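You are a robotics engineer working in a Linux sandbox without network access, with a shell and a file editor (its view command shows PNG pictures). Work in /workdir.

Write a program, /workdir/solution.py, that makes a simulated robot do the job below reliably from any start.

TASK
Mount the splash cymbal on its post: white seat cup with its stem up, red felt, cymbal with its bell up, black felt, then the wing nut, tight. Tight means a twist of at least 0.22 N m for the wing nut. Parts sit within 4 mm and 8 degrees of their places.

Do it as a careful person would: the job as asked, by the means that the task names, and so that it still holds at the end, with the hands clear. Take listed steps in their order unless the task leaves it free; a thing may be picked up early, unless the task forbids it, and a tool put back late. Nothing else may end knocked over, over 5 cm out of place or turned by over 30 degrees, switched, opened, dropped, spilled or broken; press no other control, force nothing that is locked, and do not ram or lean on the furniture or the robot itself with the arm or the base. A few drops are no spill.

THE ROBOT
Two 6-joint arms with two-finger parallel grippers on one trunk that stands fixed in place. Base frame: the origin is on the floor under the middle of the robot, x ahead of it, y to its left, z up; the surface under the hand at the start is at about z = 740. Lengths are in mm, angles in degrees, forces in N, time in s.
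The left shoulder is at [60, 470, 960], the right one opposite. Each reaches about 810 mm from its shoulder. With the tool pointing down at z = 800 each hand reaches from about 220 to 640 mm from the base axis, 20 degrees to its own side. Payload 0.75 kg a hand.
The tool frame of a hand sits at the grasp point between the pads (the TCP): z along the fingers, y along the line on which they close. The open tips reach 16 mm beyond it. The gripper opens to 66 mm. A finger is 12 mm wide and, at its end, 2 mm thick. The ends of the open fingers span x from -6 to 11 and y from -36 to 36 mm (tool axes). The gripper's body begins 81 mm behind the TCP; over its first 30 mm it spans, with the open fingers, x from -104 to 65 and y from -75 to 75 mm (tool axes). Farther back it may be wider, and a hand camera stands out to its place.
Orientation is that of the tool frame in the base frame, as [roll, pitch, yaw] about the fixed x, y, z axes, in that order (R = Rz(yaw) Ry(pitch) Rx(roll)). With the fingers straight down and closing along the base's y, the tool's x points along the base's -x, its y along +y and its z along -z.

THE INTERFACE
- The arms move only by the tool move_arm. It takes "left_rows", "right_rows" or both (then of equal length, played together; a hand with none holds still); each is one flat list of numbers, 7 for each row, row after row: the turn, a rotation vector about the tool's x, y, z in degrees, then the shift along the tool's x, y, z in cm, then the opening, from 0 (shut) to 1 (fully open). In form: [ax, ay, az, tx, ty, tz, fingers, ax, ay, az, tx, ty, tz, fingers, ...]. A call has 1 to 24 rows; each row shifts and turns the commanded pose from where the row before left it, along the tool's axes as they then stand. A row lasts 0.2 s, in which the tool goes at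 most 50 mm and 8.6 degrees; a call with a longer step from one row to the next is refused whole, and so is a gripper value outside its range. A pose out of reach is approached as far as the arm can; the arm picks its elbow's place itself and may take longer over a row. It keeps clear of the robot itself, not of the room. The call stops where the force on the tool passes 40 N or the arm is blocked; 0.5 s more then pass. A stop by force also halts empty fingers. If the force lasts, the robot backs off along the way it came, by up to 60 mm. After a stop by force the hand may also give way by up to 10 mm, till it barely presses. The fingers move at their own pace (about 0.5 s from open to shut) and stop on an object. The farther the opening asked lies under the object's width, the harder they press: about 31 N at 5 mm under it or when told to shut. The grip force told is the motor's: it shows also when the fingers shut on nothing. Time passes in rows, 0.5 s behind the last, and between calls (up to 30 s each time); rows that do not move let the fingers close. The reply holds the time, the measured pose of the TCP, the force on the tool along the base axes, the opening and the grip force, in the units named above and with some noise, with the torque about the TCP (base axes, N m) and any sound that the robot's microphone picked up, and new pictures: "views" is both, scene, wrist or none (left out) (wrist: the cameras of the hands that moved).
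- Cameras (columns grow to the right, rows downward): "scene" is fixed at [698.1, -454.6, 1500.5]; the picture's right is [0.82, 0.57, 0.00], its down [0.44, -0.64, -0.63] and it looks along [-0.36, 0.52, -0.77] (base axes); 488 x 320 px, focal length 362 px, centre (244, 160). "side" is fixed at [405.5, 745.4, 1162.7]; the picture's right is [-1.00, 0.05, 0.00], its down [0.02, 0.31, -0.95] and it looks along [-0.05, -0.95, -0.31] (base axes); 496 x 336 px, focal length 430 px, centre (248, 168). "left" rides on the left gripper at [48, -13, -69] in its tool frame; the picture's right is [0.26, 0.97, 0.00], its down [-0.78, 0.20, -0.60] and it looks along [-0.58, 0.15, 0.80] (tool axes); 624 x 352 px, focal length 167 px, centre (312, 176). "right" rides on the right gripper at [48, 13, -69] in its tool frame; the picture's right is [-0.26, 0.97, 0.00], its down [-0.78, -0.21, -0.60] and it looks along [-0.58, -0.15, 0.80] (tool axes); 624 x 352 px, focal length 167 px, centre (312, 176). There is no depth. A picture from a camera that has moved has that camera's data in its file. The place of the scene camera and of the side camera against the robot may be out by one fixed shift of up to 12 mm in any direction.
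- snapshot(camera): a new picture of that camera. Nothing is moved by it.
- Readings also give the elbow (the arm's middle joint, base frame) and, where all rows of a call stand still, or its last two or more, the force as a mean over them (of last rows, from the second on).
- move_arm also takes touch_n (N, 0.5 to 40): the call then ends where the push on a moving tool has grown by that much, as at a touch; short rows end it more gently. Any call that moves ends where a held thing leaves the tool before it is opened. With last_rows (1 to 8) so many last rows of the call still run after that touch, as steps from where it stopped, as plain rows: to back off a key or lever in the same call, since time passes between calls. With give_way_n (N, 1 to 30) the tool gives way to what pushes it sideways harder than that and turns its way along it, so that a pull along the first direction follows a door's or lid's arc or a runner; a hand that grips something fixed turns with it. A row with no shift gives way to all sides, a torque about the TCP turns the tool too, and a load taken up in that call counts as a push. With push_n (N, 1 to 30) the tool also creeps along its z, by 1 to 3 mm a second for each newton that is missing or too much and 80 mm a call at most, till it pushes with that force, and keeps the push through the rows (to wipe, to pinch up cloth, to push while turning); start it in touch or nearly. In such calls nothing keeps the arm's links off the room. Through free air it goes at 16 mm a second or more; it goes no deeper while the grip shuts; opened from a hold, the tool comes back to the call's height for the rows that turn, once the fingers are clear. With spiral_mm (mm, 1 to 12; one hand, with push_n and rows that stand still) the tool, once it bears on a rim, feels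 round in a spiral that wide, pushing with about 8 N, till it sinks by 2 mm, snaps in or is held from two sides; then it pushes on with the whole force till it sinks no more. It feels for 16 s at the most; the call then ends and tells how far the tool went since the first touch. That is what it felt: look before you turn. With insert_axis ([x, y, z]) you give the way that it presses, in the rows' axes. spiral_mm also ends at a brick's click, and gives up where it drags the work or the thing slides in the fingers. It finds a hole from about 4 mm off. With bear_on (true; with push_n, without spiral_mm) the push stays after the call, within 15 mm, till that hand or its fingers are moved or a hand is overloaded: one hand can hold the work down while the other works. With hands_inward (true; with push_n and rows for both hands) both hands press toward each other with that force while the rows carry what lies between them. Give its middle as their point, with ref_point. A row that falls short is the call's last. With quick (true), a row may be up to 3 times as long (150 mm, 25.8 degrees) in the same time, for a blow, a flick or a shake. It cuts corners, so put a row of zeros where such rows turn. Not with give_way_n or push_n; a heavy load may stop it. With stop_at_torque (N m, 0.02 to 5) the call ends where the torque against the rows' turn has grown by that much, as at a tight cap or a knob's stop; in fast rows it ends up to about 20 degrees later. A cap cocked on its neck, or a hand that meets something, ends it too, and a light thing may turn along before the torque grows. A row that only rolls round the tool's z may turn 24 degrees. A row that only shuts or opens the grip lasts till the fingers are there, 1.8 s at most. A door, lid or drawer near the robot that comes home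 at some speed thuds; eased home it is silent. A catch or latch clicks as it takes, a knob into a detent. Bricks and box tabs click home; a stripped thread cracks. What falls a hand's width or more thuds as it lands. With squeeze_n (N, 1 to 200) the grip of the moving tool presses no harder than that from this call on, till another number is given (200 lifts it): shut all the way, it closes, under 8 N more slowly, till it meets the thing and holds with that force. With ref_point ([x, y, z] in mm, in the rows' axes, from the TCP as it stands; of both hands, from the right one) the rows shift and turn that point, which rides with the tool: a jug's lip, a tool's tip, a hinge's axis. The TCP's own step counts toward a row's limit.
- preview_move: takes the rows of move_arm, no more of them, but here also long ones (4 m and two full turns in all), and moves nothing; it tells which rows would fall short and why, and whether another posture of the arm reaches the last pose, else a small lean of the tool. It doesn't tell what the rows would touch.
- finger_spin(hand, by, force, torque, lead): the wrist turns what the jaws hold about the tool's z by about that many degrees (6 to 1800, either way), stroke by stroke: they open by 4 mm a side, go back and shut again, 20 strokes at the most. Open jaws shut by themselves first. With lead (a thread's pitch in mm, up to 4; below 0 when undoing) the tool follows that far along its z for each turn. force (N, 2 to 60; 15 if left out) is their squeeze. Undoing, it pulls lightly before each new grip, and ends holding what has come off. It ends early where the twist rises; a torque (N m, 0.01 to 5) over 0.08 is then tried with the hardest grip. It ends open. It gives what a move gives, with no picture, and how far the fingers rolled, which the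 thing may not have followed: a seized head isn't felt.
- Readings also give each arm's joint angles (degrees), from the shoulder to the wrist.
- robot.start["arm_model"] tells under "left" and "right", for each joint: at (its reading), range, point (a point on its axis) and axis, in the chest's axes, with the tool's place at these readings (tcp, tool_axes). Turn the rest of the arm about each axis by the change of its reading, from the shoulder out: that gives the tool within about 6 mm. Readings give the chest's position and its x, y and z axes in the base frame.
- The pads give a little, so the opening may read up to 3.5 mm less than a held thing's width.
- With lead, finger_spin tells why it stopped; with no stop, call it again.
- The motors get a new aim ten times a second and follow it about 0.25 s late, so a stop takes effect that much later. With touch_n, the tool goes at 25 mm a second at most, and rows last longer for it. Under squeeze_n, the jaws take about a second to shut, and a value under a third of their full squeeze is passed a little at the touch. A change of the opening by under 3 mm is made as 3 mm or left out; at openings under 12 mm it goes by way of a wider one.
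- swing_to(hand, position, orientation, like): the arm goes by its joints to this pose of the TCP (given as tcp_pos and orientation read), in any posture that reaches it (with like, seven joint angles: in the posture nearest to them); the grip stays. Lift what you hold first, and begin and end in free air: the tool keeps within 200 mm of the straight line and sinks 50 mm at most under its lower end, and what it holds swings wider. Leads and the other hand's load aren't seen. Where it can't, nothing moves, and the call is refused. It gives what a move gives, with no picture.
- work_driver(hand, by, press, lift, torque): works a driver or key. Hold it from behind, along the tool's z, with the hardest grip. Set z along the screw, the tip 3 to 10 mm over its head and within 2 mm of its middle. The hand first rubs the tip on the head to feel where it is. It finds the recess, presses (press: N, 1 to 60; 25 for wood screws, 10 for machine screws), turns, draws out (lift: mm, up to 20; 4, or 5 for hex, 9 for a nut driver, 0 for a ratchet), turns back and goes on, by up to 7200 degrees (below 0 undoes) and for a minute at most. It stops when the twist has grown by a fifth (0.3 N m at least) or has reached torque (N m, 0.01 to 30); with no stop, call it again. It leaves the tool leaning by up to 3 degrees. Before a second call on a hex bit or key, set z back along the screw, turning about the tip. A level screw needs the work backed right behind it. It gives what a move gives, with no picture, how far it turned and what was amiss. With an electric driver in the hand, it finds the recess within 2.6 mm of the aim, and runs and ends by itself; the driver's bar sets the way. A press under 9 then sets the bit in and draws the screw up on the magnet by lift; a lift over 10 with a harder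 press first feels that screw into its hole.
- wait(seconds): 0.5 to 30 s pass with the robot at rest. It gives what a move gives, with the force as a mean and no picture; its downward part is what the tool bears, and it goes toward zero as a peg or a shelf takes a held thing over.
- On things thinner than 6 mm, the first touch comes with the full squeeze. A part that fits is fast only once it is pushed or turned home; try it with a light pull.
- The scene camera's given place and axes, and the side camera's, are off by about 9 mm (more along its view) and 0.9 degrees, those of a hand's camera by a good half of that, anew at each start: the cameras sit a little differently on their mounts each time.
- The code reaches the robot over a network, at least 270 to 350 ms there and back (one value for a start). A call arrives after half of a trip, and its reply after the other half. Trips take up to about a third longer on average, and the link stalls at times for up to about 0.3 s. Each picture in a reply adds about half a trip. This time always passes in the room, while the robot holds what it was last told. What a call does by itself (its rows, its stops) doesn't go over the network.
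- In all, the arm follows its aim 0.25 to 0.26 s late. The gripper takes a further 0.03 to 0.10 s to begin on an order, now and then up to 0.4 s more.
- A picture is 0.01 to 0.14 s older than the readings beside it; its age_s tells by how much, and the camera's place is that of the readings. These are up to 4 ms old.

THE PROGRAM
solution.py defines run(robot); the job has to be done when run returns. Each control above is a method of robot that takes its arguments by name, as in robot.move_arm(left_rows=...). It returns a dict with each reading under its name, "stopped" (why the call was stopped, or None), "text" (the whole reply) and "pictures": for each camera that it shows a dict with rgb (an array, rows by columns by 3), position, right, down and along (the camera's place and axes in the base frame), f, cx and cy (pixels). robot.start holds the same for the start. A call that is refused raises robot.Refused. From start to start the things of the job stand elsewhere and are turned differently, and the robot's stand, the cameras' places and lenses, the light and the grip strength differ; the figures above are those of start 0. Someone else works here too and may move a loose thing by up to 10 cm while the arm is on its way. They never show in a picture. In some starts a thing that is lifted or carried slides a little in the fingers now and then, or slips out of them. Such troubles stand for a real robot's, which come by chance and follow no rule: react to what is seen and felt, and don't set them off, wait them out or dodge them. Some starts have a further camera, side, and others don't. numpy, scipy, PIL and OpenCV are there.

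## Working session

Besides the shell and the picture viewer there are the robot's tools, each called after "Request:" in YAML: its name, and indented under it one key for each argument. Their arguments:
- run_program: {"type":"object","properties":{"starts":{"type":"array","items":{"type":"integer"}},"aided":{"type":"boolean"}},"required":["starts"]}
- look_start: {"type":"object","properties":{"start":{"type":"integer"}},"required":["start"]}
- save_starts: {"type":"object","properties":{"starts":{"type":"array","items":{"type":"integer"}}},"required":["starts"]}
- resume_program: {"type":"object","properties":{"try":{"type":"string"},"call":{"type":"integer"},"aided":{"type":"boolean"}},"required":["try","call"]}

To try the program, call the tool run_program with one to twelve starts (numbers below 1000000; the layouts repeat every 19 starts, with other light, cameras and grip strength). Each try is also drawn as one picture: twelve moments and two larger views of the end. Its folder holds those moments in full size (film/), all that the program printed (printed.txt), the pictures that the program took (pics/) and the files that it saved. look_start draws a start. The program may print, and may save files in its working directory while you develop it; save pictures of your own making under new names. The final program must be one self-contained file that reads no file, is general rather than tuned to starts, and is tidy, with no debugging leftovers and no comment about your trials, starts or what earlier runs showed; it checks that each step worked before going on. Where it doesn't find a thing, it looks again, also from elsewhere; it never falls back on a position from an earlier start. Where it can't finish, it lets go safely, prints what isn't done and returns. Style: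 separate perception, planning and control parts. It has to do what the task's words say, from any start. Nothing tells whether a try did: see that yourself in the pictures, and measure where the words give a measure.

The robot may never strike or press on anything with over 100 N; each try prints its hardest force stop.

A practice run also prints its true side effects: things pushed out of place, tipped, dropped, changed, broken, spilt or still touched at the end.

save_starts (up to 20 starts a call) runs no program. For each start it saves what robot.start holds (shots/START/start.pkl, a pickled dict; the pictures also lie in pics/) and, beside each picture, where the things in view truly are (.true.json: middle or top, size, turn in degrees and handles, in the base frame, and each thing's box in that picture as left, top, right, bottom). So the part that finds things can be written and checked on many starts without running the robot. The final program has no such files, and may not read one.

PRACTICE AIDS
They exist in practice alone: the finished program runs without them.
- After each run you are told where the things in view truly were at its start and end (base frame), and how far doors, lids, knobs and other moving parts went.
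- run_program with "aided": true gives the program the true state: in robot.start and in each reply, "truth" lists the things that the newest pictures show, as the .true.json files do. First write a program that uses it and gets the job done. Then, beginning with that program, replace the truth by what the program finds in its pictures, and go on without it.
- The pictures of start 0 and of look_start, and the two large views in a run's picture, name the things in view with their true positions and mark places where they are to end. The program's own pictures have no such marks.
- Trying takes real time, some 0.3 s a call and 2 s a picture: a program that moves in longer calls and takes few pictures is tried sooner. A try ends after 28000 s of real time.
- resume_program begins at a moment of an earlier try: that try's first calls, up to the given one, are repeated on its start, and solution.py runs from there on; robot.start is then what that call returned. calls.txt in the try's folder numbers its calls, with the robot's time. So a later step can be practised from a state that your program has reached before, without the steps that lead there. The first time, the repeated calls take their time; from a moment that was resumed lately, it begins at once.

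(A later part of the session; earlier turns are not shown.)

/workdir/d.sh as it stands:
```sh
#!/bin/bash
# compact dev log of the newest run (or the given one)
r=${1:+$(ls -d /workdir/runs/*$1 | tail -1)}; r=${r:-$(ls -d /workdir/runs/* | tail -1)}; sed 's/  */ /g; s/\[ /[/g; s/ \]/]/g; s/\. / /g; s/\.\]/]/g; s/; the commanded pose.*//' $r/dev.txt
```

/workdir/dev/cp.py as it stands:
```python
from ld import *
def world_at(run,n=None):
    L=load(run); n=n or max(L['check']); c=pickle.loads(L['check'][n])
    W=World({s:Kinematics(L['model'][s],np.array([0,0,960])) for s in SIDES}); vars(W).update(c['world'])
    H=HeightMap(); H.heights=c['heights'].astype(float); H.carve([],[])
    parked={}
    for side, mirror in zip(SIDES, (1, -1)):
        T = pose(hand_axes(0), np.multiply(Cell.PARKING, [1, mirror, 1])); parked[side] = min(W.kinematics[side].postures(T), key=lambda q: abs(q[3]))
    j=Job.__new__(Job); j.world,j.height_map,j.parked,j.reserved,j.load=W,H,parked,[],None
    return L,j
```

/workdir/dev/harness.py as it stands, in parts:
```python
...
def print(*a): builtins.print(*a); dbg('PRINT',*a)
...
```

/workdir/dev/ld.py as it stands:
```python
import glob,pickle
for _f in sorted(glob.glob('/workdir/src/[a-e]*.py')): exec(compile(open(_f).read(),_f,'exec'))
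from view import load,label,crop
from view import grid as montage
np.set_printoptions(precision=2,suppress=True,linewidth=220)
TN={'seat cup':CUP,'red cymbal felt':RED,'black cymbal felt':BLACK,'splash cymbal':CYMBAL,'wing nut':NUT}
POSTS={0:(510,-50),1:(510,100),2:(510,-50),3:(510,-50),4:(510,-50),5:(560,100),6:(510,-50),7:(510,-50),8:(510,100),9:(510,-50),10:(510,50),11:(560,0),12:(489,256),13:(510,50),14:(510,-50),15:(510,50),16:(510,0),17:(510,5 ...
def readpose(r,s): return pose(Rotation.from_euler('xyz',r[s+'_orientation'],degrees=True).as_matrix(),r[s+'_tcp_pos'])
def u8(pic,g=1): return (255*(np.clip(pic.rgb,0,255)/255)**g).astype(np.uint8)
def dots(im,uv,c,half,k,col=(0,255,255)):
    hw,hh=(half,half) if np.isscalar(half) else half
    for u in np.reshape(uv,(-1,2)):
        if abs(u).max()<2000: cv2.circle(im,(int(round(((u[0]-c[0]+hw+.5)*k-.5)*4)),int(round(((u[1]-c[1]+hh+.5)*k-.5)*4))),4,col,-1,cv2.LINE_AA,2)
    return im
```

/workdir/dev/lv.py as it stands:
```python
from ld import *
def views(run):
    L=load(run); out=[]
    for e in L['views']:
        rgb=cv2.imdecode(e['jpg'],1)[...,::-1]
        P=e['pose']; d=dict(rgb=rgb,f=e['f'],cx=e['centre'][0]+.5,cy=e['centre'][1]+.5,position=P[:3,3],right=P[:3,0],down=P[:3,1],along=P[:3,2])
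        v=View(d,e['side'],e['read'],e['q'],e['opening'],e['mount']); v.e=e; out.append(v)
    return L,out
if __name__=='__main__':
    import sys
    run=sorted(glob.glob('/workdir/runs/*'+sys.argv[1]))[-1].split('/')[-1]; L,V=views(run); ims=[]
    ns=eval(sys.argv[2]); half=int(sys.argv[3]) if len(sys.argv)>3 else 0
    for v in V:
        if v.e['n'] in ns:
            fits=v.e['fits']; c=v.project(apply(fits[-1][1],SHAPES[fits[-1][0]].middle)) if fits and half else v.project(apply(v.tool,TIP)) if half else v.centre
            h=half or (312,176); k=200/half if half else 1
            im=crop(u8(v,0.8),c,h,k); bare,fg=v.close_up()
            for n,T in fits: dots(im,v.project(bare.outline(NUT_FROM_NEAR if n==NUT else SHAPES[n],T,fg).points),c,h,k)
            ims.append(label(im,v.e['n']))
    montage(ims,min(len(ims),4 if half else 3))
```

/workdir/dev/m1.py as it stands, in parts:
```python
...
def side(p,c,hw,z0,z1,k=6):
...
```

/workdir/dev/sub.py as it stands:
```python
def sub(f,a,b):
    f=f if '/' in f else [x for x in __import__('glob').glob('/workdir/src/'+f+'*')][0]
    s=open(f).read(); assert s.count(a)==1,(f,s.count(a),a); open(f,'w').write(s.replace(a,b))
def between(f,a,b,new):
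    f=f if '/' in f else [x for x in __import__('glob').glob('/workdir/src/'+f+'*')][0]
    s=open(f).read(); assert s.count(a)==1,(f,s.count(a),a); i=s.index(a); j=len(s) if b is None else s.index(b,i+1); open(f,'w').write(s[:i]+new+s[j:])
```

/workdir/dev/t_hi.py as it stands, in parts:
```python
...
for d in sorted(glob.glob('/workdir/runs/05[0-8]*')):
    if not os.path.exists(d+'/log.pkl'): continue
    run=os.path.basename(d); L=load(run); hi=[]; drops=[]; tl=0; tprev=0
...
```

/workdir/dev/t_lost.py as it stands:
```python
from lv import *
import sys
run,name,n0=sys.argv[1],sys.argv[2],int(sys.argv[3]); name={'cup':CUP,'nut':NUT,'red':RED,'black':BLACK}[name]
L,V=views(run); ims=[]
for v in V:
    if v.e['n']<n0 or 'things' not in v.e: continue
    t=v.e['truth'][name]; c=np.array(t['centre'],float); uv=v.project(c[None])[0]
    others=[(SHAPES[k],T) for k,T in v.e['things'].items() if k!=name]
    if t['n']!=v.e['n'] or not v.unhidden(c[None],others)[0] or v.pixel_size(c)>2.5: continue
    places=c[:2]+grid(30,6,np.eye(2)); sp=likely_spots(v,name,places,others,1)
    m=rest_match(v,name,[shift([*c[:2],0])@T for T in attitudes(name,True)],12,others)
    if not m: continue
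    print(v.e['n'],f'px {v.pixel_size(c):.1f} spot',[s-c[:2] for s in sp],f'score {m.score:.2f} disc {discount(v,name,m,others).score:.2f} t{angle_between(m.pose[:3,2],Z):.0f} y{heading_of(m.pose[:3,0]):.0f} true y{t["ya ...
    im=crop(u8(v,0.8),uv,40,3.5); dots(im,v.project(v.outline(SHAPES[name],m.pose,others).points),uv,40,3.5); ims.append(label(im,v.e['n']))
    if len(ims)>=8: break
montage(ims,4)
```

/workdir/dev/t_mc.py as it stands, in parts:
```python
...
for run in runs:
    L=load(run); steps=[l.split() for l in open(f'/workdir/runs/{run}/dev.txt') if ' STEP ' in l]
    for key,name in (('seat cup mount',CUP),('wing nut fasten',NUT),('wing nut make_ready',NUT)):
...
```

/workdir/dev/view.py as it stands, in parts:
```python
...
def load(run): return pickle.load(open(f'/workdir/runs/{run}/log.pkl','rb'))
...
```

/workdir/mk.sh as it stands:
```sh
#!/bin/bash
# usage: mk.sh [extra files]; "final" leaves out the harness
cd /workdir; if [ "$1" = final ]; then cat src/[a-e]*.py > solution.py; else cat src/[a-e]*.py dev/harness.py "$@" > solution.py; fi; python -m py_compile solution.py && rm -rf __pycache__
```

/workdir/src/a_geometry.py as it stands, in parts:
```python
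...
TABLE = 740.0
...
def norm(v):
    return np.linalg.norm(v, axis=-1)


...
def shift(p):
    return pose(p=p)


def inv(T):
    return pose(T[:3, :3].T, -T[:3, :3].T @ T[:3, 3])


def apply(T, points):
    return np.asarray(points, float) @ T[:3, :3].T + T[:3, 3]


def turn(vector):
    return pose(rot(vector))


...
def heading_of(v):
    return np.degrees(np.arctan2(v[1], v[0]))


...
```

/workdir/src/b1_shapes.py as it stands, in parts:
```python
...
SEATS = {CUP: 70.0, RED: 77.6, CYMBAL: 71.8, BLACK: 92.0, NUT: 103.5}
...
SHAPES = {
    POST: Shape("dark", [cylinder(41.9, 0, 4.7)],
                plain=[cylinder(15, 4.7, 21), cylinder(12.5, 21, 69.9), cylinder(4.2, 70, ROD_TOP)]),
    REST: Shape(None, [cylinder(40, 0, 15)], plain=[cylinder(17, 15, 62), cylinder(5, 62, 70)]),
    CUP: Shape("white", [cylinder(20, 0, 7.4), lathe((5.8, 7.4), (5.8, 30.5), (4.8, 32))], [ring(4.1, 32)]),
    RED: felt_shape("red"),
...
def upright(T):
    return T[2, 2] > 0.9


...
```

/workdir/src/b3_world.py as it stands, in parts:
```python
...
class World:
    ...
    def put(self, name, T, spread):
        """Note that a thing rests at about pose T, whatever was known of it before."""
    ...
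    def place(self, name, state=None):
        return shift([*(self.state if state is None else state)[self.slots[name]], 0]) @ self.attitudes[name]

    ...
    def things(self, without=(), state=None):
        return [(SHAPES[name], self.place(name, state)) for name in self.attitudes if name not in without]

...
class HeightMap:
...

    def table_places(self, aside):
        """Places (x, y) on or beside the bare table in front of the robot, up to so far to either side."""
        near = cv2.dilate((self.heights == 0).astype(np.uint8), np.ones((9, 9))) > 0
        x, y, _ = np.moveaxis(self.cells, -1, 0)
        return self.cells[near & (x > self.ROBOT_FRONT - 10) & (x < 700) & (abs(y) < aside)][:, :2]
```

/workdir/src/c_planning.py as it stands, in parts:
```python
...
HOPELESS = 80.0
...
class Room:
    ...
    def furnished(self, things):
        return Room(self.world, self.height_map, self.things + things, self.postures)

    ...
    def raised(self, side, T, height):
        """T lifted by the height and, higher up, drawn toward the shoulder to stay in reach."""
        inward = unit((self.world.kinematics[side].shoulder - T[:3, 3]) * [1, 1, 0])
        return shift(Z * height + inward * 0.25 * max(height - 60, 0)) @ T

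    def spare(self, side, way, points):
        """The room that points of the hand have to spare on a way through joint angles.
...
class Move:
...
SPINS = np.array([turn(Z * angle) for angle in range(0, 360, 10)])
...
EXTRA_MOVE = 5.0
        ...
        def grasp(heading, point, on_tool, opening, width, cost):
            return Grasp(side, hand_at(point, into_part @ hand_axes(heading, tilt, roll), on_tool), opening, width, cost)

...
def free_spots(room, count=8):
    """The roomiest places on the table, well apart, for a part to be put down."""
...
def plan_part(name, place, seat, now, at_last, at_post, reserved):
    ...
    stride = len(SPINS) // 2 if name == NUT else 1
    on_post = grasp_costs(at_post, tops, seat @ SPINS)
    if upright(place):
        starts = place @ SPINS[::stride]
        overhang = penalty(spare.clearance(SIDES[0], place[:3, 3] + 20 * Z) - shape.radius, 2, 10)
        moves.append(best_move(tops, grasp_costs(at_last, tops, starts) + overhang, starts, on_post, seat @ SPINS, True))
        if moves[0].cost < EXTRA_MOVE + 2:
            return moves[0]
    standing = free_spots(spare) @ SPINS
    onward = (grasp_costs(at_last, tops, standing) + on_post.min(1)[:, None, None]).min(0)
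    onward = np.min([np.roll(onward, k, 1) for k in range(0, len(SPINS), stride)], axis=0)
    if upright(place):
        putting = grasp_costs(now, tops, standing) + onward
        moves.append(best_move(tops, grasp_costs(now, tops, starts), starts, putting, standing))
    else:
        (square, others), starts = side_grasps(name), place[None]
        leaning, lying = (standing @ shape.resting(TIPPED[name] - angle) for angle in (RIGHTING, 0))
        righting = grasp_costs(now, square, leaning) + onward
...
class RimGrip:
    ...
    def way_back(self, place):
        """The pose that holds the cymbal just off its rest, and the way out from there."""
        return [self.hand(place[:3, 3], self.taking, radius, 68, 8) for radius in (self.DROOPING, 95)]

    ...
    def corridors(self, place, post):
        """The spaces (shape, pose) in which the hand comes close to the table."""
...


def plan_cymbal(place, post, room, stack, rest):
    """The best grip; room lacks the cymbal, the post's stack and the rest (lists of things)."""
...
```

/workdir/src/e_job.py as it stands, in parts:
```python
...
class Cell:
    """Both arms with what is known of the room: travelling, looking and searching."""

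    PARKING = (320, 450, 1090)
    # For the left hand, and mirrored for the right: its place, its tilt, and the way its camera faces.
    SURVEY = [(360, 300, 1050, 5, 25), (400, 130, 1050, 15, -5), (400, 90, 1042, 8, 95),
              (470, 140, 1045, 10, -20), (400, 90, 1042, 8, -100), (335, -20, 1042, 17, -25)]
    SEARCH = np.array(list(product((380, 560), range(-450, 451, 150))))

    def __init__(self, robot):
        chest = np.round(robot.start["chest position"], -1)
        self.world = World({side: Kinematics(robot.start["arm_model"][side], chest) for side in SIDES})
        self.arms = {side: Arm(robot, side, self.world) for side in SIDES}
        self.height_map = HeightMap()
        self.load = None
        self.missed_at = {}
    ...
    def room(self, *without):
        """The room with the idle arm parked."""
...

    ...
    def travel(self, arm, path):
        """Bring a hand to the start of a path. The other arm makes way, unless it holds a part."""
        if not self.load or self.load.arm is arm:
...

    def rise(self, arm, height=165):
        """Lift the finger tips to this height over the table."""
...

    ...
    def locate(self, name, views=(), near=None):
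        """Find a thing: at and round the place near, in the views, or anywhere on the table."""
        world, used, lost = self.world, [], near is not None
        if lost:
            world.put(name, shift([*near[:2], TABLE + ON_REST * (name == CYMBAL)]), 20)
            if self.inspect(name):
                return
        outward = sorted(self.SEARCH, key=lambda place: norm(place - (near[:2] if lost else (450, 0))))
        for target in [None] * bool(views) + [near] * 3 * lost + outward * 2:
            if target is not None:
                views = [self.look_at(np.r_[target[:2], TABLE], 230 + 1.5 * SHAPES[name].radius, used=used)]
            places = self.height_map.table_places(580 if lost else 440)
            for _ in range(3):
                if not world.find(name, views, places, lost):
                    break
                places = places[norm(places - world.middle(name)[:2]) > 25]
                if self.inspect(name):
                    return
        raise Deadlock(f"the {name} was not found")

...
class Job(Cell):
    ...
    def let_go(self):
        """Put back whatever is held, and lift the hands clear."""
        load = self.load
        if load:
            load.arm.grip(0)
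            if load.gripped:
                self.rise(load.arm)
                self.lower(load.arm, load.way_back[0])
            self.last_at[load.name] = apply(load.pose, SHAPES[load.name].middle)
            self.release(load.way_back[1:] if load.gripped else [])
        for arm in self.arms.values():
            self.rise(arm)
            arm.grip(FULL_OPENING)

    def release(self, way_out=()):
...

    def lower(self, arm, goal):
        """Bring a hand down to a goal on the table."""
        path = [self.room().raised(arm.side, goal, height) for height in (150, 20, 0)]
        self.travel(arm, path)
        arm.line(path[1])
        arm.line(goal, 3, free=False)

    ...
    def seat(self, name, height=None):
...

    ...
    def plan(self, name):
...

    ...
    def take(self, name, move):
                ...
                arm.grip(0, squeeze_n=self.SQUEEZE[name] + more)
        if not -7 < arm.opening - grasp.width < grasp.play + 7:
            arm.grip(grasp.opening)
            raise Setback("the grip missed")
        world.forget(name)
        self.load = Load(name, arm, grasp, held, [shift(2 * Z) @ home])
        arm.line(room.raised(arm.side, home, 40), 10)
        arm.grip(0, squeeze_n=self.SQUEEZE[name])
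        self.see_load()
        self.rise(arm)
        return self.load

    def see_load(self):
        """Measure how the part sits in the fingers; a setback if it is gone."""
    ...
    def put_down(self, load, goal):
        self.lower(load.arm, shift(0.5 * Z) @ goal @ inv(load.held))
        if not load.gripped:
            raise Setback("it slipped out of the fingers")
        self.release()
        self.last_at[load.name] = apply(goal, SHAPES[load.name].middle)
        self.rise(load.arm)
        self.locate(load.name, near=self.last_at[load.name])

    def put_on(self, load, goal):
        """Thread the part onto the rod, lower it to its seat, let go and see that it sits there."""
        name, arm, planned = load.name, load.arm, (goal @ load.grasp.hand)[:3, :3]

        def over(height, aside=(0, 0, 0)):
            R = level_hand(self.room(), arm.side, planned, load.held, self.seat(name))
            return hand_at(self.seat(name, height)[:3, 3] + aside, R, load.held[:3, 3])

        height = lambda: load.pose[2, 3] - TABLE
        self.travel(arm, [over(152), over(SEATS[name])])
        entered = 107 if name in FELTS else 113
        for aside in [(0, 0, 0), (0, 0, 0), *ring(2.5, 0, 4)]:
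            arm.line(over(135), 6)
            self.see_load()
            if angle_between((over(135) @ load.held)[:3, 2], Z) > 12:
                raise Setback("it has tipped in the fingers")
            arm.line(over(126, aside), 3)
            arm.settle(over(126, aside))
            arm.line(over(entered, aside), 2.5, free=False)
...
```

```bash
cd /workdir/dev; export OMP_NUM_THREADS=1; cat > t_pl.py <<'E'
from cp import *
import os,sys
seen={}
for d in sorted(glob.glob('/workdir/runs/0[4-9]*'))[::-1]:
    k=int(d.split('start')[1])%19
    if k not in seen and os.path.exists(d+'/log.pkl') and 'STEP wing nut make_ready' in open(d+'/dev.txt').read() and open(d+'/dev.txt').read().startswith('#2'): seen[k]=os.path.basename(d)
for k,run in sorted(seen.items()):
    L=load(run); _,j=world_at(run,min(L['check'])); W=j.world
    grip, freer = j.plan_cymbal(NUT), j.plan_cymbal(NUT, BLACK)
    grip = freer if freer.cost + EXTRA_MOVE < grip.cost else grip
    j.reserved = grip.corridors(W.place(CYMBAL), j.seat(CYMBAL)[:3, 3]); out=[]
    for name in (NUT,BLACK):
        for _ in range(4):
            m=j.plan(name)
            if m.mounts or m.cost>HOPELESS: out.append(f"{name[0]}{'M' if m.mounts else 'X'}{m.cost:.0f}"); break
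            c=apply(m.goal,SHAPES[name].middle); near=min(norm(c[:2]-T[:2,3])-s.radius for s,T in W.things([name]))
            out.append(f"{name[0]}{m.grasp.side[0]}{m.grasp.width:.0f}:{m.cost:.0f}@{c[0]:.0f},{c[1]:.0f}~{near:.0f}")
            G=m.goal
            if upright(G): G=shift([*c[:2],TABLE])@turn(Z*heading_of(G[:3,0]))
            W.put(name,G,2)
    print(k,' '.join(out),'cym',round(j.plan_cymbal().cost),flush=True)
E
python t_pl.py > /tmp/before.txt & 
sleep 5; python - <<'E'
from sub import *
sub('c','    standing = free_spots(spare) @ SPINS\n','    standing = free_spots(spare.furnished(now.things)) @ SPINS\n')
E
python t_pl.py > /tmp/after.txt; wait; paste -d'\n' /tmp/before.txt /tmp/after.txt | uniq
```

```text
0 wr13:21@370,-180~74 wr46:6@385,-255~100 wM0 bM0 cym 3
0 wr13:21@370,-255~110 wr46:6@370,-255~110 wM0 bM0 cym 3
1 wr46:6@325,135~96 wM0 bM2 cym 3
1 wr46:6@310,-45~89 wM0 bM5 cym 3
2 wr46:25@325,-165~91 wr46:6@325,-165~91 wM0 bM0 cym 4
3 wr13:15@310,-180~156 wr46:6@310,-180~156 wM0 br33:6@310,-270~66 bM0 cym 3
4 wr13:15@310,15~67 wr46:6@310,15~67 wM0 bM0 cym 3
4 wr13:15@310,-270~70 wr46:6@310,-270~70 wM0 bM0 cym 3
5 wl13:16@385,0~56 wr46:6@385,0~56 wM0 bM0 cym 3
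5 wl13:16@325,0~109 wr46:6@325,0~109 wM0 bM0 cym 3
6 wX1163 bl33:7@385,255~76 bM1 cym 3
6 wr46:6@310,-195~175 wM0 br33:5@325,-270~53 bM0 cym 3
7 wr46:7@490,-270~157 wM0 bM0 cym 3
8 wl46:11@385,-60~118 wr46:6@355,0~149 wM0 bl33:8@310,105~91 bM0 cym 3
9 wr46:14@490,-270~-1 wr46:8@490,-270~-1 wM0 br33:5@310,-270~150 bM0 cym 3
9 wr46:11@490,-210~56 wr46:6@310,-270~150 wM0 br33:5@490,-210~56 bM0 cym 3
10 wr46:6@325,0~140 wM0 bM1 cym 7
11 wl13:16@370,0~60 wl46:6@370,0~60 wM1 bM1 cym 3
11 wl13:16@310,0~109 wr46:6@310,75~156 wM1 bM1 cym 3
12 wl46:14@400,45~25 wl46:6@400,45~25 wM0 br33:5@310,0~77 bM0 cym 27
12 wl46:17@310,-15~59 wl46:7@310,-15~59 wM1 bM0 cym 27
13 wl46:7@385,300~80 wM0 bM1 cym 3
13 wl46:7@340,315~111 wM0 bM1 cym 3
14 wr46:6@325,-195~99 wM0 bM0 cym 4
15 wr46:6@310,75~112 wM0 bM1 cym 3
15 wr46:6@310,0~110 wM0 bM1 cym 3
16 wr13:15@385,-135~83 wr46:6@310,0~54 wM0 bM0 cym 4
16 wr13:15@445,-180~109 wr46:6@310,30~72 wM0 bM0 cym 4
17 wr46:6@310,75~140 wM0 bM1 cym 6
17 wr46:6@310,30~109 wM0 bM1 cym 6
18 wl46:6@355,-60~97 wM0 bM1 cym 3
```

```bash
cd /workdir; export OMP_NUM_THREADS=1; cat > /tmp/e1.py <<'E'
import sys; sys.path.insert(0,'dev')
from sub import *
sub('e','''                self.rise(load.arm)
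                self.lower(load.arm, load.way_back[0])
''','''                self.carry_down(load.arm, load.way_back[0], 150)
''')
sub('e','''    def lower(self, arm, goal):
        """Bring a hand down to a goal on the table."""
        path = [self.room().raised(arm.side, goal, height) for height in (150, 20, 0)]
''','''    def carry_down(self, arm, goal, height):
        """Carry the load over at about this height, and bring the hand down to a goal on the table."""
        path = [self.room().raised(arm.side, goal, lift) for lift in (height, 20, 0)]
        self.rise(arm, height + 15)
''')
sub('e','''        self.see_load()
        self.rise(arm)
        return self.load
''','''        self.see_load()
        return self.load
''')
sub('e','self.lower(load.arm, shift(0.5 * Z) @ goal @ inv(load.held))','self.carry_down(load.arm, shift(0.5 * Z) @ goal @ inv(load.held), 90)')
sub('e','''        self.travel(arm, [over(152), over(SEATS[name])])
''','''        self.rise(arm)
        self.travel(arm, [over(152), over(SEATS[name])])
''')
sub('e','SEARCH = np.array(list(product((380, 560), range(-450, 451, 150))))','SEARCH = np.array(list(product((260, 410, 560), range(-450, 451, 150))))')
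sub('e','self.height_map.table_places(580 if lost else 440)','self.height_map.table_places(lost)')
between('b3','    def table_places(',None,'''    def table_places(self, wide):
        """Places (x, y) on or beside the bare table: in the middle of the hands' range, or in all of it."""
        near = cv2.dilate((self.heights == 0).astype(np.uint8), np.ones((9, 9))) > 0
        x, y, _ = np.moveaxis(self.cells, -1, 0)
        inside = (x > 180) & (x < 730) & (abs(y) < 580) if wide else (x > 260) & (x < 700) & (abs(y) < 440)
        return self.cells[near & inside][:, :2]
''')
E
python /tmp/e1.py; cd dev; python t_lost.py 060_start85 cup 525
```

```text
533 px 0.7 spot [array([6., 0.])] score 0.72 disc 0.72 t121 y-156 true y83 t120 [ 607. -351.  753.]
538 px 1.1 spot [array([ 18., -18.])] score 0.86 disc 0.86 t121 y-156 true y83 t120 [ 607. -351.  753.]
544 px 1.9 spot [array([ 24., -30.])] score 0.56 disc 0.56 t121 y-168 true y83 t120 [ 607. -351.  753.]
547 px 2.0 spot [] score 0.63 disc 0.63 t121 y-156 true y83 t120 [ 607. -351.  753.]
550 px 1.2 spot [array([12., -6.])] score 0.68 disc 0.68 t121 y-156 true y83 t120 [ 607. -351.  753.]
558 px 1.1 spot [] score 0.39 disc 0.39 t121 y-156 true y83 t120 [ 607. -351.  753.]
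564 px 2.2 spot [array([-24., -30.])] score 0.37 disc 0.37 t121 y-36 true y83 t120 [ 607. -351.  753.]
579 px 2.1 spot [] score 0.24 disc 0.24 t121 y-156 true y83 t120 [ 607. -351.  753.]
```

View /workdir/v/a.png

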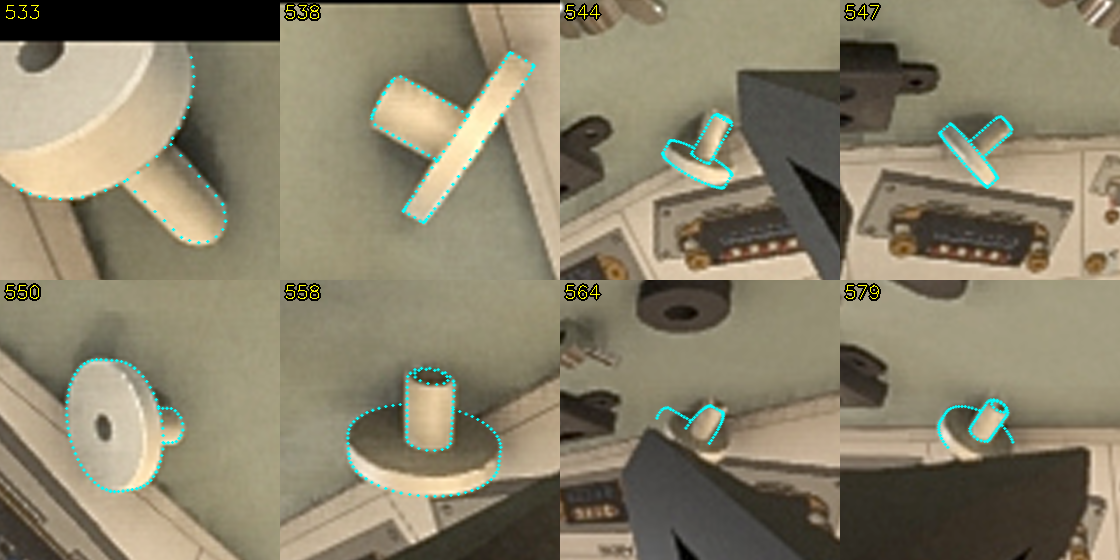

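```bash
cd /workdir; export OMP_NUM_THREADS=1; ./mk.sh; python -c "import solution"
```

```text
(no output)
```

Request:
run_program:
  starts: [88,89,90,91,92,101,104,106]
  aided: true

```text
start 88: the program ran to its end; ended at 925 s after 591 calls; force stops 0; side effects: none; picture: runs/061_start88/film.png
truly, at the start (base frame, mm): seat cup middle [477.0, 92.0, 756.0], turned -12.0 degrees; red cymbal felt middle [575.0, 138.0, 746.0], turned -35.0 degrees; splash cymbal middle [352.0, 319.0, 794.0], turned -8.0 degrees; black cymbal felt middle [384.0, 3.0, 746.0], turned -98.0 degrees; wing nut middle [554.0, 239.0, 750.0], turned 116.0 degrees; cymbal rest middle [352.0, 319.0, 775.0], turned -8.0 degrees; amplifier leaflet middle [443.0, 542.0, 873.0], turned 135.0 degrees
truly, at the end (base frame, mm): seat cup middle [466.0, 254.0, 826.0], turned -2.0 degrees; red cymbal felt middle [466.0, 255.0, 824.0], turned 15.0 degrees; splash cymbal middle [352.0, 321.0, 800.0], turned -8.0 degrees; black cymbal felt middle [384.0, 3.0, 746.0], turned -98.0 degrees; wing nut middle [308.0, -12.0, 753.0], turned 8.0 degrees; amplifier leaflet middle [443.0, 542.0, 873.0], turned 135.0 degrees; cymbal rest middle [352.0, 319.0, 775.0], turned -9.0 degrees
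cymbal: it is not seen in the fingers; trying again
cymbal: it is not seen in the fingers; trying again
cymbal: it is not seen in the fingers; trying again
Stopped: the cymbal was not found. Not done: cymbal not mounted, black felt not mounted, wing nut not mounted, wing nut not tight.

start 89: the program ran to its end; ended at 3503 s after 3779 calls; force stops 0; side effects: none; picture: runs/061_start89/film.png
truly, at the start (base frame, mm): seat cup middle [377.0, -6.0, 756.0], turned 104.0 degrees; red cymbal felt middle [506.0, -121.0, 746.0], turned 159.0 degrees; splash cymbal middle [427.0, 150.0, 794.0], turned -115.0 degrees; black cymbal felt middle [412.0, -193.0, 746.0], turned 36.0 degrees; wing nut middle [426.0, -77.0, 750.0], turned 175.0 degrees; cymbal rest middle [427.0, 150.0, 775.0], turned -115.0 degrees; brass base plate middle [450.0, -365.0, 761.0], turned -90.0 degrees; pickup cover middle [555.0, -365.0, 748.0], turned -93.0 degrees; white spacer middle [430.0, -505.0, 747.0], turned -90.0 degrees; pickup leaflet middle [724.0, -280.0, 873.0], turned -90.0 degrees; amplifier leaflet middle [696.0, 270.0, 873.0], turned 90.0 degrees
truly, at the end (base frame, mm): seat cup middle [510.0, 50.0, 826.0], turned 72.0 degrees; red cymbal felt middle [510.0, 50.0, 824.0], turned -161.0 degrees; splash cymbal middle [510.0, 50.0, 822.0], turned -130.0 degrees; black cymbal felt middle [510.0, 49.0, 838.0], turned 119.0 degrees; wing nut middle [510.0, 51.0, 857.0], turned 28.0 degrees; white spacer middle [430.0, -505.0, 747.0], turned -90.0 degrees; brass base plate middle [450.0, -365.0, 761.0], turned -90.0 degrees; pickup cover middle [555.0, -365.0, 748.0], turned -93.0 degrees
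truly, parts that move: teal tape mailer tuck flap turns from 90 (shut) to 0 (open) degrees: -0 at the start, -0 to -0 on the way, -0 at the end; teal tape mailer right lid wing turns from 90 (shut) to 0 (open) degrees: 0 at the start, 0 to 0 on the way, 0 at the end; teal tape mailer lid turns from 90 (shut) to 0 (open) degrees: -0 at the start, -0 to -0 on the way, -0 at the end
wing nut: stopped in row 5 (left hand): the held thing left the tool; the commanded pose is now the measured one; trying again
wing nut: stopped (right hand): the held thing left the tool; the commanded pose is now the measured one; trying again
wing nut: stopped in row 6 (left hand): the held thing left the tool; the commanded pose is now the measured one; trying again
wing nut: it is no longer where it was; trying again
wing nut: it is not seen on the rod; trying again
wing nut: no way to take it is seen; trying again
wing nut: stopped (left hand): the arm was blocked (hand on the robot's body); the commanded pose is now the measured one; trying again
CRASH , line 409, in _iterencode_dict
    yield from chunks
    yield buf + _floatstr(value)
                ~~~~~~~~~^^^^^^^
RecursionError: maximum recursion depth exceeded

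start 90: the program ran to its end; ended at 1020 s after 452 calls; force stops 0; side effects: none; picture: runs/061_start90/film.png
truly, at the start (base frame, mm): seat cup middle [547.0, -144.0, 756.0], turned -152.0 degrees; red cymbal felt middle [535.0, 81.0, 746.0], turned -132.0 degrees; splash cymbal middle [421.0, 124.0, 794.0], turned -88.0 degrees; black cymbal felt middle [415.0, -120.0, 746.0], turned 125.0 degrees; wing nut middle [421.0, -209.0, 750.0], turned -53.0 degrees; cymbal rest middle [421.0, 124.0, 775.0], turned -88.0 degrees
truly, at the end (base frame, mm): seat cup middle [510.0, -50.0, 826.0], turned 173.0 degrees; red cymbal felt middle [511.0, -50.0, 824.0], turned -11.0 degrees; splash cymbal middle [511.0, -50.0, 822.0], turned -83.0 degrees; black cymbal felt middle [510.0, -49.0, 838.0], turned 143.0 degrees; wing nut middle [510.0, -50.0, 856.0], turned 160.0 degrees; brass base plate middle [450.0, -465.0, 761.0], turned -90.0 degrees; white spacer middle [430.0, -605.0, 747.0], turned -90.0 degrees; pickup cover middle [555.0, -465.0, 748.0], turned -93.0 degrees

start 91: the program ran to its end; ended at 1010 s after 447 calls; force stops 0; side effects: none; picture: runs/061_start91/film.png
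truly, at the start (base frame, mm): seat cup middle [415.0, 145.0, 756.0], turned -88.0 degrees; red cymbal felt middle [431.0, 11.0, 746.0], turned 23.0 degrees; splash cymbal middle [469.0, 251.0, 794.0], turned -122.0 degrees; black cymbal felt middle [319.0, -160.0, 746.0], turned 13.0 degrees; wing nut middle [438.0, -69.0, 750.0], turned 33.0 degrees; cymbal rest middle [469.0, 251.0, 775.0], turned -122.0 degrees; brass base plate middle [450.0, -365.0, 761.0], turned -90.0 degrees
truly, at the end (base frame, mm): seat cup middle [510.0, 49.0, 826.0], turned -168.0 degrees; red cymbal felt middle [510.0, 49.0, 824.0], turned 1.0 degrees; splash cymbal middle [510.0, 50.0, 822.0], turned -122.0 degrees; black cymbal felt middle [511.0, 50.0, 837.0], turned 50.0 degrees; wing nut middle [510.0, 50.0, 856.0], turned -74.0 degrees; white spacer middle [430.0, -505.0, 747.0], turned -90.0 degrees; brass base plate middle [450.0, -365.0, 761.0], turned -90.0 degrees; cymbal rest middle [469.0, 251.0, 775.0], turned -123.0 degrees; pickup cover middle [555.0, -365.0, 748.0], turned -93.0 degrees

start 92: the program ran to its end; ended at 1182 s after 538 calls; force stops 0; side effects: none; picture: runs/061_start92/film.png
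truly, at the start (base frame, mm): seat cup middle [363.0, 117.0, 756.0], turned 12.0 degrees; red cymbal felt middle [320.0, -216.0, 746.0], turned -152.0 degrees; splash cymbal middle [486.0, 177.0, 794.0], turned -91.0 degrees; black cymbal felt middle [371.0, -32.0, 746.0], turned 61.0 degrees; wing nut middle [497.0, -147.0, 750.0], turned 86.0 degrees; cymbal rest middle [486.0, 177.0, 775.0], turned -91.0 degrees; amplifier leaflet middle [696.0, 220.0, 873.0], turned 90.0 degrees
truly, at the end (base frame, mm): seat cup middle [511.0, 0.0, 826.0], turned -107.0 degrees; red cymbal felt middle [510.0, 1.0, 824.0], turned 86.0 degrees; splash cymbal middle [511.0, 1.0, 822.0], turned -107.0 degrees; black cymbal felt middle [511.0, 0.0, 838.0], turned 51.0 degrees; wing nut middle [510.0, 0.0, 856.0], turned 151.0 degrees; brass base plate middle [450.0, -415.0, 761.0], turned -90.0 degrees; white spacer middle [430.0, -555.0, 747.0], turned -90.0 degrees; pickup cover middle [555.0, -415.0, 748.0], turned -93.0 degrees
wing nut: it is no longer where it was; trying again
red felt: stopped in row 5 (right hand): the held thing left the tool; the commanded pose is now the measured one; trying again

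start 101: the program ran to its end; ended at 1019 s after 446 calls; force stops 0; side effects: none; picture: runs/061_start101/film.png
truly, at the start (base frame, mm): seat cup middle [503.0, -126.0, 756.0], turned -46.0 degrees; red cymbal felt middle [537.0, -195.0, 746.0], turned -68.0 degrees; splash cymbal middle [390.0, 102.0, 794.0], turned -90.0 degrees; black cymbal felt middle [392.0, -21.0, 746.0], turned 134.0 degrees; wing nut middle [384.0, -120.0, 750.0], turned -50.0 degrees; cymbal rest middle [390.0, 102.0, 775.0], turned -90.0 degrees; brass base plate middle [450.0, -465.0, 761.0], turned -90.0 degrees; pickup cover middle [555.0, -465.0, 748.0], turned -93.0 degrees; pickup leaflet middle [724.0, -380.0, 873.0], turned -90.0 degrees
truly, at the end (base frame, mm): seat cup middle [510.0, -49.0, 826.0], turned -126.0 degrees; red cymbal felt middle [511.0, -49.0, 824.0], turned -41.0 degrees; splash cymbal middle [511.0, -49.0, 822.0], turned -148.0 degrees; black cymbal felt middle [511.0, -48.0, 837.0], turned -19.0 degrees; wing nut middle [510.0, -50.0, 856.0], turned 157.0 degrees; brass base plate middle [450.0, -465.0, 761.0], turned -90.0 degrees; white spacer middle [430.0, -605.0, 747.0], turned -90.0 degrees; pickup cover middle [555.0, -465.0, 748.0], turned -93.0 degrees

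start 104: the program ran to its end; ended at 1071 s after 484 calls; force stops 0; side effects: none; picture: runs/061_start104/film.png
truly, at the start (base frame, mm): seat cup middle [475.0, -286.0, 756.0], turned -122.0 degrees; red cymbal felt middle [363.0, -40.0, 746.0], turned 60.0 degrees; splash cymbal middle [436.0, 119.0, 794.0], turned -103.0 degrees; black cymbal felt middle [424.0, -46.0, 746.0], turned 175.0 degrees; wing nut middle [469.0, -144.0, 750.0], turned -148.0 degrees; cymbal rest middle [436.0, 119.0, 775.0], turned -103.0 degrees; amplifier leaflet middle [696.0, 170.0, 873.0], turned 90.0 degrees; brass base plate middle [450.0, -465.0, 761.0], turned -90.0 degrees
truly, at the end (base frame, mm): seat cup middle [511.0, -50.0, 826.0], turned -32.0 degrees; red cymbal felt middle [510.0, -50.0, 824.0], turned 73.0 degrees; splash cymbal middle [511.0, -50.0, 822.0], turned -143.0 degrees; black cymbal felt middle [511.0, -49.0, 838.0], turned 159.0 degrees; wing nut middle [510.0, -50.0, 857.0], turned -151.0 degrees; brass base plate middle [450.0, -465.0, 761.0], turned -90.0 degrees; white spacer middle [430.0, -605.0, 747.0], turned -90.0 degrees; pickup cover middle [555.0, -465.0, 748.0], turned -93.0 degrees

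start 106: the program ran to its end; ended at 1367 s after 593 calls; force stops 0; side effects: none; picture: runs/061_start106/film.png
truly, at the start (base frame, mm): seat cup middle [425.0, -221.0, 756.0], turned 179.0 degrees; red cymbal felt middle [416.0, -61.0, 746.0], turned -175.0 degrees; splash cymbal middle [538.0, 202.0, 794.0], turned -84.0 degrees; black cymbal felt middle [429.0, -150.0, 746.0], turned -163.0 degrees; wing nut middle [494.0, 73.0, 750.0], turned -152.0 degrees; cymbal rest middle [538.0, 202.0, 775.0], turned -84.0 degrees; brass base plate middle [500.0, -415.0, 761.0], turned -90.0 degrees
truly, at the end (base frame, mm): seat cup middle [560.0, 0.0, 826.0], turned -83.0 degrees; red cymbal felt middle [559.0, 0.0, 824.0], turned -137.0 degrees; splash cymbal middle [560.0, 1.0, 822.0], turned -141.0 degrees; black cymbal felt middle [561.0, 0.0, 838.0], turned -155.0 degrees; wing nut middle [560.0, 0.0, 856.0], turned 173.0 degrees; brass base plate middle [500.0, -415.0, 761.0], turned -90.0 degrees; pickup cover middle [605.0, -415.0, 748.0], turned -93.0 degrees
wing nut: it is no longer where it was; trying again
```

```bash
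cd /workdir; ./d.sh 061_start89 | grep -v -E "^#[0-9]+ look|find .* False" | sed -n 6,200p | grep -n -E "PRINT|PLAN|STEP|hand |grip|onpost|stroke|REFUSED|!" | head -75 | cut -c1-175
```

```text
15:#54 PLAN cymbal right -90 75 60 3
16:#54 PLAN cymbal right -90 75 60 3
17:#54 STEP wing nut make_ready
18:#54 PLAN wing nut left 7 w45.5 t34 h-97 at [427.6 -89.5] -> (array([340 , 317.2]), 'up') t46 h-90
23:#63 grip 46.1
24:#64 ! move_arm stopped in row 5 (left hand): the held thing left the tool
25:#64 PRINT wing nut: stopped in row 5 (left hand): the held thing left the tool
26:#65 grip 10.4
31:#78 PLAN wing nut right 6 w20 t22 h-11 at [421.6 -97] -> (array([310., 90]), 'up') t22 h80
36:#88 grip 20.5
37:#90 grip 20.5
38:#91 hand wing nut 0.62 d [0.8 0.5 0.2 0.2 -0.2 -0.7] [421.2 -97.7 792.2] y-12 t1 true [417 -99 792] y168 t0 z39 op 20.5
39:#93 ! swing_to stopped (right hand): the held thing left the tool
40:#93 PRINT wing nut: stopped (right hand): the held thing left the tool
41:#94 grip 0.0
44:#102 PLAN wing nut right 6 w20 t15 h180 at [406.8 -61.6] -> (array([310., 90]), 'up') t15 h70
50:#112 grip 20.5
51:#114 grip 20.5
52:#115 hand wing nut 0.70 d [0.3 -0.7 0 -2.1 -0.3 -0.9] [405.8 -61.1 795.8] y-174 t1 true [403 -62 796] y-174 t0 z43 op 20.5
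55:#125 PLAN wing nut left 0 w20 t16 h71 at [309.3 89.1] -> post t16 h-10
56:#125 STEP black felt make_ready
57:#125 PLAN black felt right 1 w33 t39 h-90 at [415.3 -193.4] -> post t39 h40
58:#125 PLAN seat cup left 0 w37 t15 h0 at [379 -4.4] -> post t15 h-40
61:#136 grip 38.2
62:#138 grip 38.2
63:#139 hand seat cup 0.62 d [0.4 -0.1 0.3 -0.3 0 -2.7] [376.5 -4.7 798.7] y-0 t0 true [375 -7 799] y104 t0 z43 op 38.2
65:#145 hand seat cup 0.59 d [-0 -0.1 -0 0 0 0] [512.4 53.7 891.1] y-40 t0 true [510 50 891] y64 t1 z134 op 38.2
69:#150 hand seat cup 0.52 d [-0 0.2 -0.3 -0 0.1 0] [512.2 52.3 868.1] y-40 t1 true [510 49 868] y64 t1 z111 op 37.8
72:#153 ! move_arm the left tool went since the first touch: [2.3, -1.6, -3.1]
74:#157 onpost seat cup 0.81 [-0.2 0.2 0.9] y-0 t2 true [510 50 826] y67 t0 z70
75:#157 STEP red felt mount
76:#157 PLAN red felt right 1 w33 t39 h-0 at [509.6 -119.4] -> post t39 h40
78:#167 grip 33.8
79:#169 grip 33.8
80:#170 hand red felt 0.94 d [0.2 -0.2 0.2 -1 -0.8 0.4] [509 -119.3 786.5] y-0 t0 true [504 -120 787] y159 t0 z41 op 33.8
82:#176 hand red felt 0.89 d [0.2 -0.2 -0.1 0.1 -0 -0.3] [512.6 51.3 880.6] y40 t0 true [509 48 881] y-161 t0 z135 op 33.8
84:#179 hand red felt 0.86 d [0 -0.5 -0 -0.2 -0.1 0.4] [512 50.3 851.6] y40 t0 true [508 47 853] y-161 t1 z106 op 33.8
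87:#184 onpost red felt 0.89 [-0.8 -0.7 0.7] y-1 t1 true [510 50 824] y-161 t0 z78
88:#184 STEP cymbal mount_cymbal
91:#191 PLAN cymbal right -90 75 60 3
92:#191 PLAN cymbal right -90 75 60 3
96:#205 grip 16.6
98:#207 grip 1.4
112:#226 STEP black felt mount
113:#226 PLAN black felt right 1 w33 t39 h-90 at [414.6 -193] -> post t39 h30
117:#237 grip 35.6
118:#239 grip 32.8
119:#240 hand black felt 0.93 d [-0.1 -0.1 0.5 -1.8 -0.8 2.9] [410.6 -196 784.8] y-90 t0 true [409 -194 785] y36 t1 z39 op 32.8
121:#246 hand black felt 0.90 d [0.3 -0.3 -0.6 -0 -0.1 0.1] [512.8 51 879.5] y30 t1 true [508 48 881] y155 t0 z135 op 32.8
123:#249 hand black felt 0.82 d [0.2 -0.1 -0.4 0.2 0.1 -0.2] [512.3 50.6 851.7] y30 t0 true [508 47 853] y155 t1 z107 op 32.8
126:#254 onpost black felt 0.80 [-0.2 0.2 -0.7] y1 t1 true [510 50 838] y146 t0 z92
127:#254 STEP wing nut fasten
128:#254 PLAN wing nut left 0 w20 t16 h71 at [309 89.2] -> post t16 h-10
134:#264 grip 20.5
135:#266 grip 20.5
136:#267 hand wing nut 0.57 d [0.3 -3.8 1.2 -1.1 0.2 -0.2] [310.1 87.8 791.9] y-111 t4 true [308 86 793] y70 t0 z40 op 20.5
137:#268 ! move_arm stopped in row 6 (left hand): the held thing left the tool
138:#268 PRINT wing nut: stopped in row 6 (left hand): the held thing left the tool
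139:#269 grip 0.0
151:#313 PLAN wing nut left 0 w20 t15 h8 at [360.7 124.9] -> post t15 h-40
154:#318 PRINT wing nut: it is no longer where it was; trying again
156:#324 PLAN wing nut left 0 w20 t15 h13 at [360.7 125.9] -> post t15 h-40
162:#333 grip 20.2
163:#335 grip 20.2
164:#336 hand wing nut 0.32 d [-3.9 2.3 1.6 0.5 1 -10.5] [357 126.2 802.4] y12 t5 true [354 123 793] y-168 t180 z40 op 20.2
165:#340 hand wing nut 0.41 d [-1 -3.2 2.1 4 0.1 -8.4] [506.9 57.4 893.7] y-42 t3 true [506 54 882] y140 t175 z127 op 20.2
168:#345 ! move_arm stopped in row 4 (left hand): it sank and bears again, or is held from two sides; the comm the left tool went since the first touch: [-1.2, 1.0, -4.8]
170:#347 hand wing nut 0.47 d [-2.3 -0.3 0.6 -2.7 -0.3 -5.2] [511.3 51.9 867.6] y-42 t3 true [509 50 857] y140 t177 z103 op 19.4
171:#350 onpost wing nut 0.40 [-1.6 2 15.1] y137 t2 true [510 50 857] y139 t180 z104
172:#350 STEP turn 
173:#350 PLAN forks [('left', 17, -43), ('right', 35, 49)]
175:#355 onpost wing nut 0.30 [0.5 1.9 -3.2] y139 t4 true [510 50 857] y139 t180 z104
176:#366 stroke l False from 8 56:-0.02 104:0.04 152:-0.02 155:0.00 off [-0.4 -0.9 0.4]
177:#367 onpost wing nut 0.18 [0 1.7 -0.5] y25 t1 true [510 51 857] y28 t162 z101
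178:#367 PRINT wing nut: it is not seen on the rod; trying again
```

```bash
cd /workdir; ./d.sh 061_start89 | awk -F'[# ]' '$2>=268 && $2<=336' | grep -v False | cut -c1-150 | head -24; echo ...; ./d.sh 061_start89 | awk -F'[# ]' '$2>=367' | grep -v False | head -48 | cut -c1-170
```

```text
#268 ! move_arm stopped in row 6 (left hand): the held thing left the tool
#268 PRINT wing nut: stopped in row 6 (left hand): the held thing left the tool
#269 grip 0.0
#276 look l [290 107 857] corr [-0.2 0.2 -0.5] PYB
#276 match wing nut [0.06, 0.05] [314.9 110.5 752.5] y169 t0 
#279 look l [250 105 930] corr [-0 0.1 -0.1] PYB
#282 look l [391 106 917] corr [-0 -0.1 0.2] 
#282 find wing nut [456.6 -286.6 750.5] y-57 t90 
#283 route 6 [-18, -13, -18, -5, -12, -4, -11, -5]
#291 look r [443 -271 847] corr [-0.8 -0.2 0.5] 
#291 match wing nut [0.32, 0.37] [452.8 -278.5 750.5] y2 t90 
#291 route 6 [-12, -12, -22, -1, -12, -4, -8, -8]
#300 look l [315 211 897] corr [-0.2 0.4 -0.5] PY
#300 find wing nut [357.5 122.7 749.4] y-162 t126 
#303 look l [344 135 855] corr [0.2 -0.2 0.2] PYB
#303 match wing nut [0.32, 0.2] [360.8 126.1 752.5] y12 t0 
#303 route 3 [-6, 24]
#308 look l [146 131 899] corr [-0.2 0 0.1] 
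#308 find wing nut [362 134.5 750.5] y-110 t90 
#308 route 3 [-6, 24]
#313 look l [349 146 856] corr [0.1 0 -0] PYB
#313 match wing nut [0.45, 0.33] [360.7 124.9 752.5] y8 t0 
#313 PLAN wing nut left 0 w20 t15 h8 at [360.7 124.9] -> post t15 h-40
#316 look l [346 141 912] corr [0.3 -0.1 -0.2] PY
...
#367 look l [510 55 866] corr [-0.4 0.6 0.1] Yb
#367 onpost wing nut 0.18 [0 1.7 -0.5] y25 t1 true [510 51 857] y28 t162 z101
#367 PRINT wing nut: it is not seen on the rod; trying again
#373 look l [491 65 927] corr [0.6 0.6 -0.2] YB
#373 onpost wing nut 0.23 [1.6 -0.4 13.2] y8 t2 true [510 51 857] y28 t162 z101
#376 look l [491 65 928] corr [0 0.2 -0.1] YB
#376 onpost wing nut 0.24 [1.5 -0.4 13.9] y8 t2 true [510 51 857] y28 t162 z101
#379 look l [478 55 854] corr [0.2 -0.3 0.4] YB
#379 match wing nut [None, None] None true [510 51 857] y28 t162 z101
#382 look l [458 64 930] corr [-0.3 -0.1 -0.5] YB
#385 look l [486 193 876] corr [-0.2 0.1 0.3] PYB
#389 look r [386 5 870] corr [-0.8 0.4 -0.8] PYB
#389 find wing nut [414.3 101.5 752.5] y1 t0 true [510 51 857] y28 t162 z101
#393 look l [401 113 858] corr [0.3 -0.3 0.1] PYB
#393 match wing nut [0.35, 0.26] [430.1 118.6 752.5] y17 t0 true [510 51 857] y28 t162 z101
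#397 look r [500 -54 909] corr [0.8 -0.1 0.2] Yb
#401 look l [508 219 917] corr [-0.2 -0.2 -0] PY
#404 look l [268 11 877] corr [-0.6 -0.2 0.1] PYB
#404 find wing nut [398.5 116.3 750.5] y-169 t90 true [510 51 857] y28 t162 z101
#407 look l [384 129 855] corr [0.6 -0 0.3] PYB
#407 match wing nut [0.17, 0.23] [408.3 125.1 750.5] y166 t90 true [510 51 857] y28 t162 z101
#407 find wing nut [382.5 139.8 750.5] y60 t90 true [510 51 857] y28 t162 z101
#410 look l [368 153 855] corr [-0 0.1 -0.3] PY
#410 match wing nut [0.31, 0.31] [395.8 154.5 752.5] y39 t0 true [510 51 857] y28 t162 z101
#413 look l [356 161 929] corr [-0 0.3 -0.2] PY
#417 look r [510 -166 921] corr [-0.9 -1.3 1] YB
#421 look l [276 -103 877] corr [-0.4 -0.5 0.3] PY
#421 find wing nut [401 118.7 750.5] y-148 t90 true [510 51 857] y28 t162 z101
#424 look l [386 131 855] corr [0.3 0.2 -0] PYB
#424 match wing nut [0.11, 0.37] [411 128.7 750.5] y-168 t90 true [510 51 857] y28 t162 z101
#427 look l [508 369 917] corr [0.1 0 0] P
#430 look l [166 69 899] corr [-0.4 -0 -0] PYB
#433 look l [356 312 929] corr [0.3 -0.2 -0.3] PY
#436 look l [242 203 929] corr [-0.4 0.2 0.1] PYB
#439 look l [166 -82 900] corr [0.2 -0.1 0.1] P
#439 find wing nut [383 127.4 750.5] y157 t90 true [510 51 857] y28 t162 z101
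#442 look l [368 140 855] corr [0.1 0.1 -0.1] PYB
#442 match wing nut [0.17, 0.23] [400.5 140.9 749.4] y101 t126 true [510 51 857] y28 t162 z101
#445 look l [206 312 929] corr [-0.1 -0.1 0] 
#449 look r [511 -315 919] corr [0.4 0.7 -0.4] 
#449 route 3 [-17, 14]
#454 look r [360 -317 917] corr [-0.1 -0.3 -0.8] P
#455 route 4 [-30, -17, 13]
#461 look l [420 426 876] corr [-0 -0 0] 
#461 route 3 [-5, 10]
#466 look l [324 462 916] corr [0 -0 0.1] P
#466 find wing nut [402.3 186 750.5] y81 t90 true [510 51 857] y28 t162 z101
#469 look l [388 198 856] corr [0.2 0.1 0.1] P
```

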